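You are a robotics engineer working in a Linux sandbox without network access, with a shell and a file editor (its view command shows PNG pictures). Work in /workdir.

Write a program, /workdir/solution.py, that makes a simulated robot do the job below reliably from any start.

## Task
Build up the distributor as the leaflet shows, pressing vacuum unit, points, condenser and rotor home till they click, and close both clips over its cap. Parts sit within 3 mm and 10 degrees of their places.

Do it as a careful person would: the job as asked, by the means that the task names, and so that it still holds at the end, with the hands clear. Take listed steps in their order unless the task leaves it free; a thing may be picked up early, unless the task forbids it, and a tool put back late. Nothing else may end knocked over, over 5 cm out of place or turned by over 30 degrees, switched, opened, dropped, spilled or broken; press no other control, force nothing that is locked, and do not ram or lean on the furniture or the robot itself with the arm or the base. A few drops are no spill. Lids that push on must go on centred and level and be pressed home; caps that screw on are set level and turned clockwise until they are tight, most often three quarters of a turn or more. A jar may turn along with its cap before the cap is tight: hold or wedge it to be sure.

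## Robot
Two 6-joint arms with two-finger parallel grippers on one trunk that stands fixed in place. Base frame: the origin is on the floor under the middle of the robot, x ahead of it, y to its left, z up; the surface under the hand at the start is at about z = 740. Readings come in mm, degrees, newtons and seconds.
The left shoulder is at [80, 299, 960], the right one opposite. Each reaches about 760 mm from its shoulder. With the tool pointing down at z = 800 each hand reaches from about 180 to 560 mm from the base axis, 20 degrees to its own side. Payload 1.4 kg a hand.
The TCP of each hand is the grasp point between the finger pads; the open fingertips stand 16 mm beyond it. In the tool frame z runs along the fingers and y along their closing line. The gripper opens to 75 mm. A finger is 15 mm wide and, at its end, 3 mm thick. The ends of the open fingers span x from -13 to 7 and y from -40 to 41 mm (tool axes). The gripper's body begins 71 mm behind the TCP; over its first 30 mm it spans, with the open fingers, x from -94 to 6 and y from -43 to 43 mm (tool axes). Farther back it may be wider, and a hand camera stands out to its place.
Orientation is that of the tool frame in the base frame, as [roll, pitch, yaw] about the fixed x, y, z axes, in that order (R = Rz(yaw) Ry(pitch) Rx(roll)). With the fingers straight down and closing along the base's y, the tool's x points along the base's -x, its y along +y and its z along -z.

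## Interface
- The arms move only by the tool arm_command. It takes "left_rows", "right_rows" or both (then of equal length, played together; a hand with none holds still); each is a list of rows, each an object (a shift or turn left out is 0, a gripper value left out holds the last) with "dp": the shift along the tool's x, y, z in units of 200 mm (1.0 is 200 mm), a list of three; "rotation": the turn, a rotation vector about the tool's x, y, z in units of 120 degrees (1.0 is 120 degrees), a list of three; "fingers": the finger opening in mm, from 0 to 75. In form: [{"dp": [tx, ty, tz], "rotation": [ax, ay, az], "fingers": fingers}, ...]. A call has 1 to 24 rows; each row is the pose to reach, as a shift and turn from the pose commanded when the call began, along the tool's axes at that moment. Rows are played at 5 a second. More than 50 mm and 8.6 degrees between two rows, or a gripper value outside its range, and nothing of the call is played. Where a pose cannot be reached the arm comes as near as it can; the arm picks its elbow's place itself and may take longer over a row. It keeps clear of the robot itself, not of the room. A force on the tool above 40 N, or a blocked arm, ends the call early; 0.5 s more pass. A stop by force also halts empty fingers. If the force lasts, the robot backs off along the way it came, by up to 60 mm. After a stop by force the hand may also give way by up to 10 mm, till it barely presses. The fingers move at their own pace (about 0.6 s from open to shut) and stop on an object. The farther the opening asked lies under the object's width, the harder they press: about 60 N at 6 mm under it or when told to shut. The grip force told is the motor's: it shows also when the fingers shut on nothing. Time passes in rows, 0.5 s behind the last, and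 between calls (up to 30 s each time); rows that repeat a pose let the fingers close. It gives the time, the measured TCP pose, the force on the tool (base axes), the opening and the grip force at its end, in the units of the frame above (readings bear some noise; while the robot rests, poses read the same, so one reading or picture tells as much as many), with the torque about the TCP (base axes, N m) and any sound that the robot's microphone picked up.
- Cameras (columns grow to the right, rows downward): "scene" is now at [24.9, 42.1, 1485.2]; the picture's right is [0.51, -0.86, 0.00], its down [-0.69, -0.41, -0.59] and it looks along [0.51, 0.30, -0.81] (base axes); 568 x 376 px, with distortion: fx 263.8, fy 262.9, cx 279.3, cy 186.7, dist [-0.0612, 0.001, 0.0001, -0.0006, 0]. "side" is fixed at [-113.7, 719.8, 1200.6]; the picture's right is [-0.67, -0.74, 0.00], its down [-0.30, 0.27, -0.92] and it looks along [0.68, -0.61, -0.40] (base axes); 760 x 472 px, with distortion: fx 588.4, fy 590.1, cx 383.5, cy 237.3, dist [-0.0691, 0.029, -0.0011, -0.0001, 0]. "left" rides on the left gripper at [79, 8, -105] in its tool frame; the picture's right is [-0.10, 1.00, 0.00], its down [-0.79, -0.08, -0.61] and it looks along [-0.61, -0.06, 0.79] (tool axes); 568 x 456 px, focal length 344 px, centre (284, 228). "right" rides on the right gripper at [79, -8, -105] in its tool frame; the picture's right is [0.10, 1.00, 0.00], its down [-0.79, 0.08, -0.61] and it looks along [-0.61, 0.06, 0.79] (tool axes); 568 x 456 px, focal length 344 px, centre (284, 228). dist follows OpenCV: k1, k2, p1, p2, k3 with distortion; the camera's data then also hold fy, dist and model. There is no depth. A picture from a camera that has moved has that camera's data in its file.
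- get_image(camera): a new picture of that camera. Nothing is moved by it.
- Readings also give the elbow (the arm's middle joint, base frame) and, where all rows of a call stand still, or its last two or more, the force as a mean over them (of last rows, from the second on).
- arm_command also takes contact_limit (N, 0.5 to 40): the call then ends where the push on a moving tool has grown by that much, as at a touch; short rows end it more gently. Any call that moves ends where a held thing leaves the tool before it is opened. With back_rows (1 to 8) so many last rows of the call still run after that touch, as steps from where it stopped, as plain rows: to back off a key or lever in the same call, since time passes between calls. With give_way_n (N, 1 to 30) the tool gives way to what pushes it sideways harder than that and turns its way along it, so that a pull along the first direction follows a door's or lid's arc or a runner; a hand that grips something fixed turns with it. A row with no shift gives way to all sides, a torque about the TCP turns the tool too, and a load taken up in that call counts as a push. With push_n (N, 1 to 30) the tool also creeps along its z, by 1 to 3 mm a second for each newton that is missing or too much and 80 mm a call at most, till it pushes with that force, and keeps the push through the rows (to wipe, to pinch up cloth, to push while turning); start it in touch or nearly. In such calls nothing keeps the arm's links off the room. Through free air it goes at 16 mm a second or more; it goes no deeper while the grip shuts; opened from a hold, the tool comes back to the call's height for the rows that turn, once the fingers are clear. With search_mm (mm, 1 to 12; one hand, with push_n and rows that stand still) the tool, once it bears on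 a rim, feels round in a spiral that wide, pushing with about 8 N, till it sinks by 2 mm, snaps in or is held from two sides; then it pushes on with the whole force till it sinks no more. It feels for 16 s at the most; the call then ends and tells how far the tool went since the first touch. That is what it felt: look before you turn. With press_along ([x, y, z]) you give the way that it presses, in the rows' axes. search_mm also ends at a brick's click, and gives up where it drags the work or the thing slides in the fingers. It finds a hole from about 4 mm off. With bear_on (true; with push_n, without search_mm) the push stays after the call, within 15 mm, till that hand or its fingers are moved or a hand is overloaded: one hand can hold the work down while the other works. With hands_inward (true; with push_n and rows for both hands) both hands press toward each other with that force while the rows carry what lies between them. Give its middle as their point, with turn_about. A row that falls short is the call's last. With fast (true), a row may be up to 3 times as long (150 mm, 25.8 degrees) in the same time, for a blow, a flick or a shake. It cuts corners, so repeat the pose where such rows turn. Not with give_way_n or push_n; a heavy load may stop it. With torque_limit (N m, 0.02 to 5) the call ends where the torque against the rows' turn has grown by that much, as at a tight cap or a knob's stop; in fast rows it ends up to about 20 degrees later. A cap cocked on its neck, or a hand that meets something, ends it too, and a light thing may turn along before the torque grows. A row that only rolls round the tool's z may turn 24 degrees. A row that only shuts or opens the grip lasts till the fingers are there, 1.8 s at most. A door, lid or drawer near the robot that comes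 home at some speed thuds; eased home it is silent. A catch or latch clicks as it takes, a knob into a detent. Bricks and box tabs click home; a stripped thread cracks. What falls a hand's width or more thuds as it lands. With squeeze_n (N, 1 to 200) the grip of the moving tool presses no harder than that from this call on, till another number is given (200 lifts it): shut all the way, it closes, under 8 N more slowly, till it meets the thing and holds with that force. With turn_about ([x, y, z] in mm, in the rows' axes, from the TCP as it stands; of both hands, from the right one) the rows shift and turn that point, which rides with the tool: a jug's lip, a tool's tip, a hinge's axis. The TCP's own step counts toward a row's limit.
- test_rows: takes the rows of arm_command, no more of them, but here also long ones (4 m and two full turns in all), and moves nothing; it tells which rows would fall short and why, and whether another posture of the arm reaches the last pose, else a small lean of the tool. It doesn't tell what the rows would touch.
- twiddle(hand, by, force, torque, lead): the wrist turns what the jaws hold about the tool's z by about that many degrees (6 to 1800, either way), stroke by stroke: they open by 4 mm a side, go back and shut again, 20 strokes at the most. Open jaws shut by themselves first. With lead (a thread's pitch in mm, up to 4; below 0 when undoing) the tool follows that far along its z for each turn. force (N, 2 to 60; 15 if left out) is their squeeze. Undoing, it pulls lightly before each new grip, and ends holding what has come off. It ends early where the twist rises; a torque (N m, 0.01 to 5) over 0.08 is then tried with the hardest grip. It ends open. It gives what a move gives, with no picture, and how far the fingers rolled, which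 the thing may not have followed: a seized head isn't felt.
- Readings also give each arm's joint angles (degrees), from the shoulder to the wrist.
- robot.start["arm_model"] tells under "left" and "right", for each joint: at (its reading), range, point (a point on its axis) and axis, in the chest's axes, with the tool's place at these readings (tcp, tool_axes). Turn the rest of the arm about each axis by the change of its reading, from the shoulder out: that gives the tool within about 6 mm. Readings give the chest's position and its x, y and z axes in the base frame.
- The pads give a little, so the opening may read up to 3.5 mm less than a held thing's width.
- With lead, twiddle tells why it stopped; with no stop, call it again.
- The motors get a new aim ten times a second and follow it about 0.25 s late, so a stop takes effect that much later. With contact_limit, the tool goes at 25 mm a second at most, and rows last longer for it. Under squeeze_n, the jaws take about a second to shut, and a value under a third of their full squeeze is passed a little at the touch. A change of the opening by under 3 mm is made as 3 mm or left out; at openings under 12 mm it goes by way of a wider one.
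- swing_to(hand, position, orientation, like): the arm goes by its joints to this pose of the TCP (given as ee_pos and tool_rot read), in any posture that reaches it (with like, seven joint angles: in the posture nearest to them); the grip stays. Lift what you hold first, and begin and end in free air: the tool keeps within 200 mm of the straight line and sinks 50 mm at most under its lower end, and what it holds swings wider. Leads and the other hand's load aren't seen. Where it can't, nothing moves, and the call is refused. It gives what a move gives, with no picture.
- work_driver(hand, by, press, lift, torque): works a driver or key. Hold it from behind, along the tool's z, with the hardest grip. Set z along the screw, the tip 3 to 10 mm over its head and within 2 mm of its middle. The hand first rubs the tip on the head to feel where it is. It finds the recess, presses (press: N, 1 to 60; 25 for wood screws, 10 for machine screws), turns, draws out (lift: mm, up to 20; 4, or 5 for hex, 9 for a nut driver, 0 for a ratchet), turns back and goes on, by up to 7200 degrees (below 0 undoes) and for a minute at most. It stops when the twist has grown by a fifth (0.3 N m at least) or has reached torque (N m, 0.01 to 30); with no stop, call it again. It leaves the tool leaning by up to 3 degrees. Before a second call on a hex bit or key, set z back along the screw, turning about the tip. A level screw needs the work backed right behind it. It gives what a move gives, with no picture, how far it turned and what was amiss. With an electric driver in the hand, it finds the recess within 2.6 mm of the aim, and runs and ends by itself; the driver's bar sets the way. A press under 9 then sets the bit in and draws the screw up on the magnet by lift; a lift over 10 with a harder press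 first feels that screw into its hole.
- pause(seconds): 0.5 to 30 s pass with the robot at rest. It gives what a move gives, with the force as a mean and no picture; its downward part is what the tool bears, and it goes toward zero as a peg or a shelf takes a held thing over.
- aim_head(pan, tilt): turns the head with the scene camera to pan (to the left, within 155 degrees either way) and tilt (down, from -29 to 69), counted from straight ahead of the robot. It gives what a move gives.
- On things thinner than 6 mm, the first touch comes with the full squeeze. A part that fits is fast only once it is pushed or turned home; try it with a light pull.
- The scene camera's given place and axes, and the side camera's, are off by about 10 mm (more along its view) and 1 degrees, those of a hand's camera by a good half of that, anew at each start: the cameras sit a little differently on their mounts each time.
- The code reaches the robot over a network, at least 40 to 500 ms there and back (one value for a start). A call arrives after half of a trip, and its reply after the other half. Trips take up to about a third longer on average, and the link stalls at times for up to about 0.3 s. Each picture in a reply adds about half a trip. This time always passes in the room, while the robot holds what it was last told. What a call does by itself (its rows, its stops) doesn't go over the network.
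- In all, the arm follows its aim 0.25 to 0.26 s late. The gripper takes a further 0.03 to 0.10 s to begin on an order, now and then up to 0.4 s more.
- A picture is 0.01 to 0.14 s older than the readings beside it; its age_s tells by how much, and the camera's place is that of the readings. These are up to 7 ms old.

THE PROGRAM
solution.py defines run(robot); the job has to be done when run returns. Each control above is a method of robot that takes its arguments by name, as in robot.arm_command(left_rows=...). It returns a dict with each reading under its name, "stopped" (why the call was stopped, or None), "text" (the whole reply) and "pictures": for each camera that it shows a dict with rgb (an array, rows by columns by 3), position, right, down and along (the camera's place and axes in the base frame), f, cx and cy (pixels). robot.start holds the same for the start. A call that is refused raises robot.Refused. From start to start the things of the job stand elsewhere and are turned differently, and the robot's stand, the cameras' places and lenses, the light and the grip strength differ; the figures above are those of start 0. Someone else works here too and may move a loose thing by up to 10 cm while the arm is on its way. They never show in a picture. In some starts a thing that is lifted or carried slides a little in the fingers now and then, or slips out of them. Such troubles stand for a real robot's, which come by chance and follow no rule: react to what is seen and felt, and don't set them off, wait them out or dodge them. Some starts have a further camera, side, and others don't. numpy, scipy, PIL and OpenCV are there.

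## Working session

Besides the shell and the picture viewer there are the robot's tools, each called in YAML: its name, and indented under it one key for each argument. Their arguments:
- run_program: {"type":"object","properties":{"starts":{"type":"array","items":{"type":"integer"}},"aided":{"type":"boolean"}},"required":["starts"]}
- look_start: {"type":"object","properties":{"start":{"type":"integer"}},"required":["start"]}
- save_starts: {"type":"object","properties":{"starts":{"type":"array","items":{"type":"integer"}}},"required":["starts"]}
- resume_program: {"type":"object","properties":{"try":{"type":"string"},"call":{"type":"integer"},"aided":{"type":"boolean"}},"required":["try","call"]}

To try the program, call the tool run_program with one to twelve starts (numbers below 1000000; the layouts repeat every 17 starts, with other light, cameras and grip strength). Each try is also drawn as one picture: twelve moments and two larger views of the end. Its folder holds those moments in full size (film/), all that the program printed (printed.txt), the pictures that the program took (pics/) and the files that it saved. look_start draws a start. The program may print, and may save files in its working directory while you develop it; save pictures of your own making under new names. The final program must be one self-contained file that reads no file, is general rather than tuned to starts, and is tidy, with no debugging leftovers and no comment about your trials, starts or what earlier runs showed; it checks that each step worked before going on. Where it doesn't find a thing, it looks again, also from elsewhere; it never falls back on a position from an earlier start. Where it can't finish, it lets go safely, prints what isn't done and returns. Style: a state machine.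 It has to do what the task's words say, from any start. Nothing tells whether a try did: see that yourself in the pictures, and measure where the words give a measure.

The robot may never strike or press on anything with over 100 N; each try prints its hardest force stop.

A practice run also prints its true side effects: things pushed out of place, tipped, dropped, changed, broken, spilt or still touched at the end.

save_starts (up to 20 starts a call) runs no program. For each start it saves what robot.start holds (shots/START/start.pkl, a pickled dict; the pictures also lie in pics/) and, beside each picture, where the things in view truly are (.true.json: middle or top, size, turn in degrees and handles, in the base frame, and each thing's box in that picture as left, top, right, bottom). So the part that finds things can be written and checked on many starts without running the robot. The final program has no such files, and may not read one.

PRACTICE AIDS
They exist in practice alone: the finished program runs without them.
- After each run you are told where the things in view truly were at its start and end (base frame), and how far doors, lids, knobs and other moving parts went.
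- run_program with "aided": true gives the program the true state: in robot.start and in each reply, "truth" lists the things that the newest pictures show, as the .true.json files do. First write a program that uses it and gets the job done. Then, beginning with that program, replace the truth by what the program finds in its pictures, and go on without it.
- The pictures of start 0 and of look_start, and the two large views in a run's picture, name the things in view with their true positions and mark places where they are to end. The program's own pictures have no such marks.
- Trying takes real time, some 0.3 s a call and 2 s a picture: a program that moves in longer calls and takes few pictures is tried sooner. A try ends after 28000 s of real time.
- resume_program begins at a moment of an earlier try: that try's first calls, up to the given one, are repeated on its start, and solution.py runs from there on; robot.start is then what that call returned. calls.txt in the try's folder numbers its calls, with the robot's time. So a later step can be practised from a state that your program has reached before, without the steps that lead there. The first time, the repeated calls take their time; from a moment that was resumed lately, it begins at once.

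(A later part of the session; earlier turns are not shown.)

```bash
cd /workdir && cat fm.py viz.py t15.py t14.py t13.py shade.py tab.py; ls; ls exp runs
```

```text
"""montage of the fits of a run: fm.py RUN [from] [to] [pattern]"""
from viz import *
d=sorted(glob.glob(f'runs/{sys.argv[1]}*'))[0]; lo=int(sys.argv[2]) if len(sys.argv)>2 else 0; hi=int(sys.argv[3]) if len(sys.argv)>3 else 999; pat=sys.argv[4] if len(sys.argv)>4 else ''
fs=[f for f in sorted(glob.glob(d+'/fits/*.png')) if lo<=int(f.split('_p')[1][:3])<=hi and pat in f]
cv2.imwrite('v/a.png',tile([cv2.imread(f) for f in fs],min(len(fs),7)))
from dev import *
import cv2,numpy as np
np.set_printoptions(precision=2,suppress=True,linewidth=170)
def crop(rgb,fit,z=None,size=200,label='',outline=True,col=(0,0,255)):
    pic=fit.picture; u=pic.project(fit.mesh.points@fit.frame[:3,:3].T+fit.frame[:3,3]); c=(u.min(0)+u.max(0))/2; h=(u.max(0)-u.min(0)).max()/2*1.25+4; z=size/(2*h)
    M=np.array([[-z,0,size/2+z*c[0]],[0,-z,size/2+z*c[1]]]); im=cv2.warpAffine(np.ascontiguousarray(rgb[:,:,::-1]),M,(size,size),flags=cv2.INTER_CUBIC)
    if outline:
        for p in fit.outline().pixels: cv2.circle(im,tuple(np.round((M@[*p,1])*8).astype(int)),5,col,-1,cv2.LINE_AA,3)
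    for k,t in enumerate(label.split('\n')): cv2.putText(im,t,(2,12+13*k),0,.42,(0,0,0),3); cv2.putText(im,t,(2,12+13*k),0,.42,(0,255,255),1)
    return im
def tile(ims,cols):
    h=max(i.shape[0] for i in ims); w=max(i.shape[1] for i in ims); rows=(len(ims)+cols-1)//cols
    M=np.zeros((rows*h,cols*w,3),np.uint8)
    for k,i in enumerate(ims): M[k//cols*h:k//cols*h+i.shape[0],k%cols*w:k%cols*w+i.shape[1]]=i
    return M
class FakeLink:
    def __init__(s,r): s.readings=r
from viz import *
import json,time
t=time.time(); globals().update(load_src('a_geom','b_models','c_fit','d_arm','e_world','f_plan')); print('load',time.time()-t,{k.name:(len(k.cloud),len(g)) for k,g in GRASPS.items()},len(HOUSING.cloud),len(LEAFLET.cloud))
KN={'advance weight':WEIGHT,'breaker plate':PLATE,'breaker points':POINTS,'condenser':CONDENSER,'distributor cap':CAP,'distributor shaft':SHAFT,'rotor':ROTOR,'vacuum unit':VACUUM}
def layout(s):
    th={}
    for f in glob.glob(f'shots/{s}/pics/*.true.json'):
        for t in json.load(open(f))['things']: th[t['name'],tuple(t['centre'])]=t
    return list(th.values())
def clip_frame(h,side,a): return h@pose(rz(0 if side>0 else 180))@pose(rx(-a),CLIP_PIVOT)
def build(s,rng):
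    d=pickle.load(open(f'shots/{s}/start.pkl','rb')); link=FakeLink(d); w=World([Arm(link,h) for h in('left','right')]); L=layout(s)
    l=[np.array(t['pivot']) for t in L if t['name']=='left spring clip'][0]; r=[np.array(t['pivot']) for t in L if t['name']=='right spring clip'][0]
    H=pose(rz(heading(l-r)-90),(*((l+r)/2)[:2],TABLE)); w.things+=[Thing(HOUSING,H)]+[Thing(CLIP,clip_frame(H,k,75)) for k in(1,-1)]
    lf=[t for t in L if 'distributor leaflet' in t['name']]
    w.things.append(Thing(LEAFLET,pose(rz(lf[0]['yaw']+90),(*lf[0]['centre'][:2],TABLE))@shift(-96,0,0) if lf else H@shift(150,0,0)))
    for t in L:
        if t['name'] in KN:
            k=KN[t['name']]; yaw=t['yaw']+90 if k not in(ROTOR,WEIGHT) else t['yaw']
            w.things.append(Thing(k,pose(rz(yaw+(rng.choice([0,180]) if k in(SHAFT,POINTS) else 0)),(*t['centre'][:2],TABLE))@k.rests[1 if k is SHAFT and t['tilt']<10 else 0]))
    return w,H
def bench(w,H,part):
    g=carry(H,[(x,y,0) for x in range(-170,60,25) for y in range(-380,381,25) if math.hypot(x,y)>160]); g=g[g[:,0]>270]
    g=np.array([p for p in g if points_gap([t for t in w.things if t is not part],p[None]+[0,0,15],200)>part.kind.mesh.radius+35])
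    return np.unique([g[np.linalg.norm(g[:,:2]-a,axis=1).argmin()] for a in[(360,0),(400,150),(400,-150),(400,300),(400,-300),part.middle[:2]]],axis=0)
if __name__=='__main__':
  for s in map(int,sys.argv[1:]):
    w,H=build(s,np.random.default_rng(s)); out=[]; T=time.time(); seated=[]
    for seat in SEATS:
        c=[t for t in w.find(seat.kind) if t not in seated or seat.kind is SHAFT]
        if not c: out.append(seat.kind.name[:4]+'?'); part=Thing(seat.kind,w.find(seat.base)[0].frame@seat.frames[0]); w.things.append(part); seated.append(part); continue
        part=c[0]; base=w.find(seat.base)[0]; o=seat.kind.name[:4]+':'
        for k in range(4):
            P=Planner(w.arms,[t for t in w.things if t is not part],part,seat,base.frame); pk=P.picks(); ch=P.choices; ns=len(P.seatings({c:0 for c in ch})); m=P.plan(pk,bench(w,H,part)) if ns else None
            if m is None:
                o+='FAIL'; ob=P.reachable(part.frame,ch)
                print('   ',s,part.kind.name,part.middle,carry(inv(H),part.middle),'dist',[round(norm((part.middle-a.foot)[:2])) for a in w.arms],'reach',len(ob),'room',len(pk),'seat',ns,[(t.kind.name,carry(inv(H),t.middle)[:2]) for t in P.others if t not in seated and t.kind in GRASPS and norm(t.middle-H[:3,3])<170]); break
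            tl=lambda F:f"{angle_between((F@m.grasp.tool)[:3,2],-UP)*np.sign((F@m.grasp.tool)[2,0]*-1):.0f}"
            o+=f"{m.arm.name[0].upper()}{tl(part.frame)}/{tl(m.goal)}"+('' if m.grasp in GRASPS[part.kind] else '*')+(f'({m.cost:.0f})' if m.final else '>'); part.frame=m.goal if m.final else seat.kind.lying_near(m.goal)
            if m.final: break
        if m is None or not m.final: part.frame=base.frame@seat.frames[0]
        seated.append(part); out.append(o)
    print(s,' '.join(out),f'{time.time()-T:.0f}s',flush=True)
from viz import *
globals().update(load_src('a_geom','b_models','c_fit','d_arm','e_world'))
ims=[]
for s in map(int,sys.argv[1:]):
    d=pickle.load(open(f'shots/{s}/start.pkl','rb')); link=FakeLink(d); arms=[Arm(link,h) for h in('left','right')]; w=World(arms)
    for a in arms:
        t=time.time(); v=View(a,Picture(d['pictures'][a.name])); w.measure_mount(v); t1=time.time()
        g=np.stack(np.meshgrid(np.arange(200,800,3.),np.arange(-550,550,3.),[TABLE+10]),-1)[:,:,0]; px,free=w.bench_pixels(v,g); t2=time.time()
        n=0
        for kind in (HOUSING,CAP,PLATE,SHAFT,VACUUM,ROTOR,POINTS,WEIGHT,CONDENSER):
            for sp in w.spots(v,kind,g,px,free):
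                f=w.identify(v,kind,sp,kind.rests[:2 if kind is POINTS else 1]); n+=1
                if f and f.score>.55: ims.append(crop(d['pictures'][a.name]['rgb'],f,size=130,label=f'{s} {kind.name[:6]}\n{f.support:.2f} {f.colour:.2f} {f.shown:.1f}'))
        print(s,a.name,w.mounts[a],f'{t1-t:.2f} {t2-t1:.2f} {time.time()-t2:.2f}',n)
cv2.imwrite('v/a.png',tile(ims,12))
from ba import *
import shade
G=load_src('a_geom','b_models','c_fit')
D=pickle.load(open('runs/006_start12/data.pkl','rb')); pics=prep(D)
objs,prm,arm,v=pickle.load(open('ba1.pkl','rb'))
b=BA(pics,objs,prm,{n:[] for n in prm},arm,None); b.v=v
print({k:(n,O[:3,3]) for k,(n,O) in objs.items()})
KK=dict(house='HOUSING',plate='PLATE',vac='VACUUM',points='POINTS',cond='CONDENSER',shaft='SHAFT',weight='WEIGHT',rotor='ROTOR',cap='CAP',block='BLOCK')
fing={'left':inv(mount('left')@step_pose([2.9,-.8,3.7,-.8,-.25,-.4])),'right':inv(mount('right')@step_pose([-5.67,-8.66,2.4,.28,-.13,-.15]))}
hm=G['hand_mesh'](75); S={m:[] for m in range(12)}
for i,p in enumerate(pics):
    pic=b.P[i]; col=pic.colours(); Ci=inv(b.cam(i))
    for k,(n,O) in objs.items():
        m=G[KK[n]].mesh; c=carry(Ci@O,m.middle)
        if c[2]<60 or norm(c)>450 or not pic.holds(pic.project(c),5): continue
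        oth=[(G[KK[n2]].mesh,Ci@O2) for k2,(n2,O2) in objs.items() if k2!=k and angle_between(c,carry(Ci@O2,G[KK[n2]].mesh.middle))<35]+[(hm,fing[p['cam']])]
        pt=Painting(pic,m,Ci@O,oth); u=np.clip(np.rint(pt.pixels),0,pic.size-1).astype(int); X=col[u[:,1],u[:,0]]
        for mt in np.unique(pt.materials): S[mt].append(X[pt.materials==mt])
S[10].append(np.random.normal([.08,-.15,-.3],[.04,.08,.25],(500,3))); S[11].append(np.random.normal([-.15,.3,.25],[.03,.04,.12],(500,3)))
shade.write(S)
"""fit the colour rows from labelled samples and write them into src/c_fit.py"""
import numpy as np,re
NAMES='BENCH ALLOY BLUE STEEL DARK BRASS RED ORANGE MAROON BLACK BEECH PAPER'.split()
K=dict(BENCH=2,ALLOY=2,BLUE=2,STEEL=3,DARK=2,BRASS=3,RED=1,ORANGE=2,MAROON=2,BLACK=2,BEECH=2,PAPER=1)
def em(X,k,rng):
    best=None
    for rep in range(4):
        mu=X[rng.choice(len(X),k)]; sd=np.tile(X.std(0),(k,1)); w=np.ones(k)/k
        for it in range(60):
            d=(((X[:,None]-mu)/sd)**2).sum(2); p=w/sd.prod(1)/(1+d/8)**5.5; tot=p.sum(1,keepdims=True)+0.05; r=p/tot; u=11/(8+d)
            w=r.sum(0)/r.sum(); mu=(r*u).T@X/(r*u).sum(0)[:,None]
            sd=np.sqrt(np.einsum('nk,nkj->kj',r*u,(X[:,None]-mu)**2)/r.sum(0)[:,None]); sd=np.maximum(sd,[.025,.035,.08])
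        ll=np.log(tot).mean()
        if best is None or ll>best[0]: best=ll,w,mu,sd
    return best[1:]
def write(S,widen=1.1):
    rng=np.random.default_rng(0); rows=[]
    for m,n in enumerate(NAMES):
        X=np.vstack(S[m]); X=X[rng.permutation(len(X))[:6000]]
        w,mu,sd=em(X,K[n],rng)
        for k in np.argsort(-w): rows.append(f"    ({n}, {w[k]:.2f}, "+", ".join(f"{v:.2f}" for v in mu[k])+", "+", ".join(f"{v*widen:.3f}" for v in sd[k])+"),")
    s=open('/workdir/src/c_fit.py').read(); s=re.sub(r'SHADES = \[\n.*?\n\]','SHADES = [\n'+'\n'.join(rows)+'\n]',s,count=1,flags=re.S); open('/workdir/src/c_fit.py','w').write(s); print('\n'.join(rows))
import json,glob,pickle
for s in range(17):
    th={}
    for c in ['scene','side','left','right']:
        try: d=json.load(open(f'shots/{s}/pics/000_{c}.true.json'))
        except: print('no',c); continue
        for t in d['things']:
            th[(t['name'],tuple(t['centre']))]=t
    st=pickle.load(open(f'shots/{s}/start.pkl','rb'))
    print('---',s,st['left_ee_pos'],st['right_ee_pos'],st['head pan, tilt'])
    for k,t in sorted(th.items()):
        print('  ',t['name'],t['centre'],t.get('yaw'),t.get('tilt'),t.get('pivot',''))
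__pycache__
ba.py
ba0.pkl
ba1.pkl
build.sh
crops.py
dev.py
exp
fing.pkl
fm.py
house.pkl
house2.pkl
kfit.py
kin0.py
mdl.py
mont.py
parts0.pkl
parts1.pkl
pics
plot.py
runs
sfm.py
shade.py
shots
solution.py
src
start0
t1.py
t10.py
t11.py
t12.py
t13.py
t14.py
t15.py
t2.py
t3.py
t4.py
t5.py
t6.py
t7.py
t8.py
t9.py
tab.py
v
viz.py
exp:
e1.py
e2.py
e3.py
e4.py
e5.py
e6.py
e7.py
e8.py

runs:
002_start1
003_start0
004_start12
005_start12
006_start12
007_start12
008_start12
009_start12
009_start13
009_start2
009_start4
010_start13
010_start2
010_start4
011_start12
012_start12
013_start12
```

```bash
cd /workdir && cat runs/013_start12/log.txt | cut -c1-220 | tail -50; ls runs/013_start12 runs/013_start12/pics | head -60; cat runs/013_start12/calls.txt | head -50 | cut -c1-150
```

```text
[6 t11 p2]   saw l housing 0.53 0.69 0.81 at [429.62 -23.11 782.  ] miss [ -3.02   2.34 -17.62   3.2    4.13  -0.  ] noise [ 0.   -0.01  0.   -0.01 -0.   -0.  ]
[8 t16 p3]   saw l housing 0.59 0.75 0.94 at [427.9  -26.95 782.  ] miss [-4.62 -2.63  2.77  0.33  0.31 -0.21] noise [-0.05 -0.1  -0.04  0.04  0.   -0.  ]
[11 t24 p4]   saw l housing 0.58 0.76 1.00 at [427.83 -28.31 782.  ] miss [ 0.6  -2.01  0.89  0.12 -0.03 -0.07] noise [ 0.17 -0.22  0.11  0.04  0.05 -0.01]
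[13 t28 p5]   saw l housing 0.56 0.76 0.92 at [427.88 -28.05 782.  ] miss [ 1.71  1.16  0.22  0.02 -0.04  0.16] noise [-0.43 -0.04  0.01  0.01 -0.14 -0.03]
[16 t35 p6]   saw l housing 0.63 0.84 0.99 at [428.91 -29.02 782.  ] miss [1.3  1.31 0.88 0.19 0.11 0.07] noise [ 0.03  0.05  0.18 -0.02  0.03  0.03]
[20 t48 p7]   saw r housing 0.40 0.69 0.91 at [429.6  -27.19 782.  ] miss [-22.4    6.52  -5.07   0.37   3.     1.68] noise [-0. -0.  0. -0. -0. -0.]
[22 t53 p8]   saw r housing 0.62 0.81 1.00 at [427.56 -30.05 782.  ] miss [ 5.85 -5.99 -2.74 -0.92 -2.61 -1.23] noise [ 0.08 -0.05 -0.03  0.09  0.   -0.12]
[25 t61 p9]   saw r housing 0.64 0.83 0.98 at [424.63 -30.51 782.  ] miss [ 3.4   4.12  2.22  0.96 -1.39  0.03] noise [ 0.05 -0.35  0.36  0.11  0.06  0.04]
[27 t64 p10]   saw r housing 0.60 0.77 0.93 at [423.18 -31.66 782.  ] miss [ 1.38 -0.58  0.87  0.38 -0.35 -0.35] noise [ 0.18  0.05  0.16  0.03  0.09 -0.  ]
[27 t64 p10]   saw l points 0.57 0.59 1.00 at [554.16 -42.09 747.  ] miss [ 0.    0.06  0.   -0.01  0.    0.  ] noise [ 0.   -0.01  0.   -0.01 -0.   -0.  ]
[27 t64 p10]   saw l weight 0.69 0.82 1.00 at [ 312.48 -160.02  744.3 ] miss [ 0.   -0.   -0.13 -0.01 -0.01  0.  ] noise [ 0.   -0.01  0.   -0.01 -0.   -0.  ]
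[27 t64 p10]   saw l rotor 0.62 0.79 1.00 at [507.94 -58.02 748.95] miss [ 0.01 -0.   -0.18 -0.03 -0.06 -0.  ] noise [-0.05 -0.1  -0.04  0.04  0.   -0.  ]
[27 t64 p10]   saw l weight 0.65 0.62 1.00 at [ 291.21 -245.73  744.3 ] miss [-0.   -0.    0.01 -0.    0.    0.  ] noise [-0.05 -0.1  -0.04  0.04  0.   -0.  ]
[27 t64 p10]   saw l block 0.59 0.29 1.00 at [ 509.61 -183.52  759.98] miss [ 0.03  0.01 -0.82  0.03 -0.08 -0.  ] noise [ 0.17 -0.22  0.11  0.04  0.05 -0.01]
[27 t64 p10]   saw l vacuum unit 0.50 0.73 0.76 at [316.09 145.29 762.9 ] miss [ 0.   -0.    0.14  0.24  0.    0.  ] noise [ 0.03  0.05  0.18 -0.02  0.03  0.03]
[27 t64 p10]   saw r plate 0.61 0.80 1.00 at [284.82 266.26 748.99] miss [-0.   -0.01 -0.18 -0.05  0.    0.  ] noise [ 0.05 -0.35  0.36  0.11  0.06  0.04]
[27 t64 p10]   saw r shaft 0.52 0.50 0.89 at [288.78  -1.8  762.24] miss [ 1.04 -0.01 -0.5   0.    0.    0.  ] noise [ 0.05 -0.35  0.36  0.11  0.06  0.04]
[30 t86 p11]   saw l plate 0.62 0.79 1.00 at [284.   267.37 748.93] miss [-1.98  1.91 -1.13  0.13  0.12  0.37] noise [-0.08  0.1  -0.02 -0.05 -0.04 -0.02]
[32 t91 p12]   saw l housing 0.60 0.79 0.96 at [423.18 -31.66 782.  ] miss [-1.69 -0.83  0.56 -0.16  0.25 -0.21] noise [ 0.28 -0.19  0.16  0.06  0.17  0.06]
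[32 t91 p12]   saw l cap 0.50 0.79 1.00 at [ 478.49 -298.6   789.79] miss [-0.09 -0.13 -1.37 -0.15  0.11 -0.  ] noise [ 0.28 -0.24  0.08  0.04  0.17  0.05]
[35 t100 p13]   saw r cap 0.50 0.79 1.00 at [ 478.61 -299.32  789.71] miss [ 1.64 -2.04 -2.04 -0.13 -0.39 -0.25] noise [ 0.06  0.13 -0.13 -0.04  0.07  0.05]
[37 t103 p14]   saw r cap 0.50 0.81 0.83 at [ 478.38 -299.49  789.7 ] miss [ 1.84  0.96 -0.59  0.09 -0.19 -0.16] noise [ 0.1  -0.02 -0.09  0.02  0.09 -0.01]
[40 t111 p15]   saw l housing 0.56 0.73 0.22 at [423.19 -31.66 782.  ] miss [-0.25 -1.02  1.02 -0.08 -0.09 -0.06] noise [ 0.08 -0.03  0.04  0.03  0.06 -0.  ]
[40 t111 p15]   saw l plate 0.62 0.81 1.00 at [284.54 267.71 748.95] miss [ 1.5  -0.55  0.21 -0.03 -0.14  0.11] noise [ 0.03 -0.17 -0.07  0.09  0.05 -0.06]
[42 t115 p16]   saw l condenser 0.52 0.57 1.00 at [566.01 241.42 748.45] miss [-0.    0.    0.04  0.    0.03 -0.  ] noise [-0. -0.  0. -0.  0.  0.]
[42 t115 p16] housing [423.19 -31.65 782.  ] -1.15 [-0. -0.  1.]
[42 t115 p16] clip [424.86  47.29 810.73] -1.15 [-0.   -0.97  0.26]
[42 t115 p16] clip [ 421.7  -110.55  810.87] 178.85 [ 0.   -0.97  0.26]
[42 t115 p16] points [554.19 -42.09 747.  ] -77.95 [-0. -1.  0.]
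[42 t115 p16] weight [ 312.49 -160.26  744.3 ] 90.39 [-0. -0.  1.]
[42 t115 p16] rotor [507.98 -57.95 748.95] 124.38 [ 0. -0.  1.]
[42 t115 p16] weight [ 291.06 -246.25  744.3 ] 90.21 [-0.  0.  1.]
[42 t115 p16] block [ 509.78 -183.5   759.98] 88.62 [-0. -0.  1.]
[42 t115 p16] vacuum unit [316.09 145.16 762.73] -28.97 [ 0. -0.  1.]
[42 t115 p16] plate [284.53 267.7  748.95] 17.33 [-0.  0.  1.]
[42 t115 p16] shaft [288.67  -1.59 762.44] -168.1 [-0.9   0.    0.43]
[42 t115 p16] cap [ 478.56 -299.58  789.7 ] -102.71 [ 0. -0.  1.]
[42 t115 p16] condenser [566.01 241.42 748.45] 74.42 [-0.  0.  1.]
[42 t115 p16] leaflet [681.44 -42.1  870.96] -5.65 [-0. -0.  1.]
[42 t115 p16] [-6.03  1.02 -0.14  0.12 -0.11 -1.3  -3.94 -1.51 -1.72  0.    1.95  0.36  4.58  6.4   0.   -2.13 -0.57 -3.55 -0.03  0.06  0.03] [[ 3.12 -0.65  3.21 -0.76 -0.27 -0.45]
 [ 3.29 -0.48  3.48 -0.64 -0.32 -0.4 ]
 [ 4.24 -0.24  3.16 -0.75 -0.68 -0.3 ]
 [ 3.02 -0.64  3.44 -0.73 -0.2  -0.43]
 [ 3.47 -0.7   3.24 -0.8  -0.4  -0.39]]
[42 t115 p16] [ 5.32  1.78  0.55 -1.38 -0.36 -0.34  0.55 -0.1  -1.47  0.    1.8   0.09  3.14  3.71 -0.   -0.84  0.32 -1.2   0.02  0.02 -0.02] [[-6.06 -8.87  2.2   0.14 -0.05 -0.19]
 [-5.17 -8.91  2.06  0.09 -0.42 -0.05]
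 [-7.06 -8.4   2.19  0.26  0.34 -0.2 ]
 [-5.54 -8.88  2.12  0.13 -0.24 -0.04]
 [-5.72 -8.8   2.16  0.16 -0.19 -0.13]]
runs/013_start12:
calls.txt
film
film.png
fits
log.txt
pics
printed.txt
solution.py
tape.pkl

runs/013_start12/pics:
000_left.json
000_left.png
000_right.json
000_right.png
000_scene.json
000_scene.png
000_side.json
000_side.png
005_left.json
005_left.png
007_left.json
007_left.png
010_left.json
010_left.png
014_left.json
014_left.png
017_left.json
017_left.png
021_left.json
021_left.png
027_right.json
027_right.png
030_right.json
030_right.png
034_right.json
034_right.png
037_right.json
037_right.png
041_left.json
041_left.png
044_left.json
044_left.png
048_right.json
048_right.png
051_right.json
051_right.png
055_left.json
055_left.png
057_left.json
057_left.png
1 1.3 s swing_to
2 3.0 s swing_to
3 7.9 s arm_command
4 8.0 s get_image
5 10.8 s arm_command
6 10.9 s get_image
7 15.9 s arm_command
8 16.0 s get_image
9 22.0 s arm_command
10 24.4 s arm_command
11 24.5 s get_image
12 28.2 s arm_command
13 28.3 s get_image
14 34.1 s arm_command
15 35.1 s arm_command
16 35.3 s get_image
17 40.9 s arm_command
18 42.5 s arm_command
19 47.5 s arm_command
20 47.6 s get_image
21 52.6 s arm_command
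22 52.8 s get_image
23 58.6 s arm_command
24 61.0 s arm_command
25 61.1 s get_image
26 64.5 s arm_command
27 64.7 s get_image
28 83.0 s arm_command
29 86.0 s arm_command
30 86.1 s get_image
31 90.6 s arm_command
32 90.7 s get_image
33 96.5 s arm_command
34 99.6 s arm_command
35 99.7 s get_image
36 103.2 s arm_command
37 103.4 s get_image
38 107.1 s arm_command
39 110.7 s arm_command
40 110.8 s get_image
41 115.4 s arm_command
42 115.5 s get_image
```

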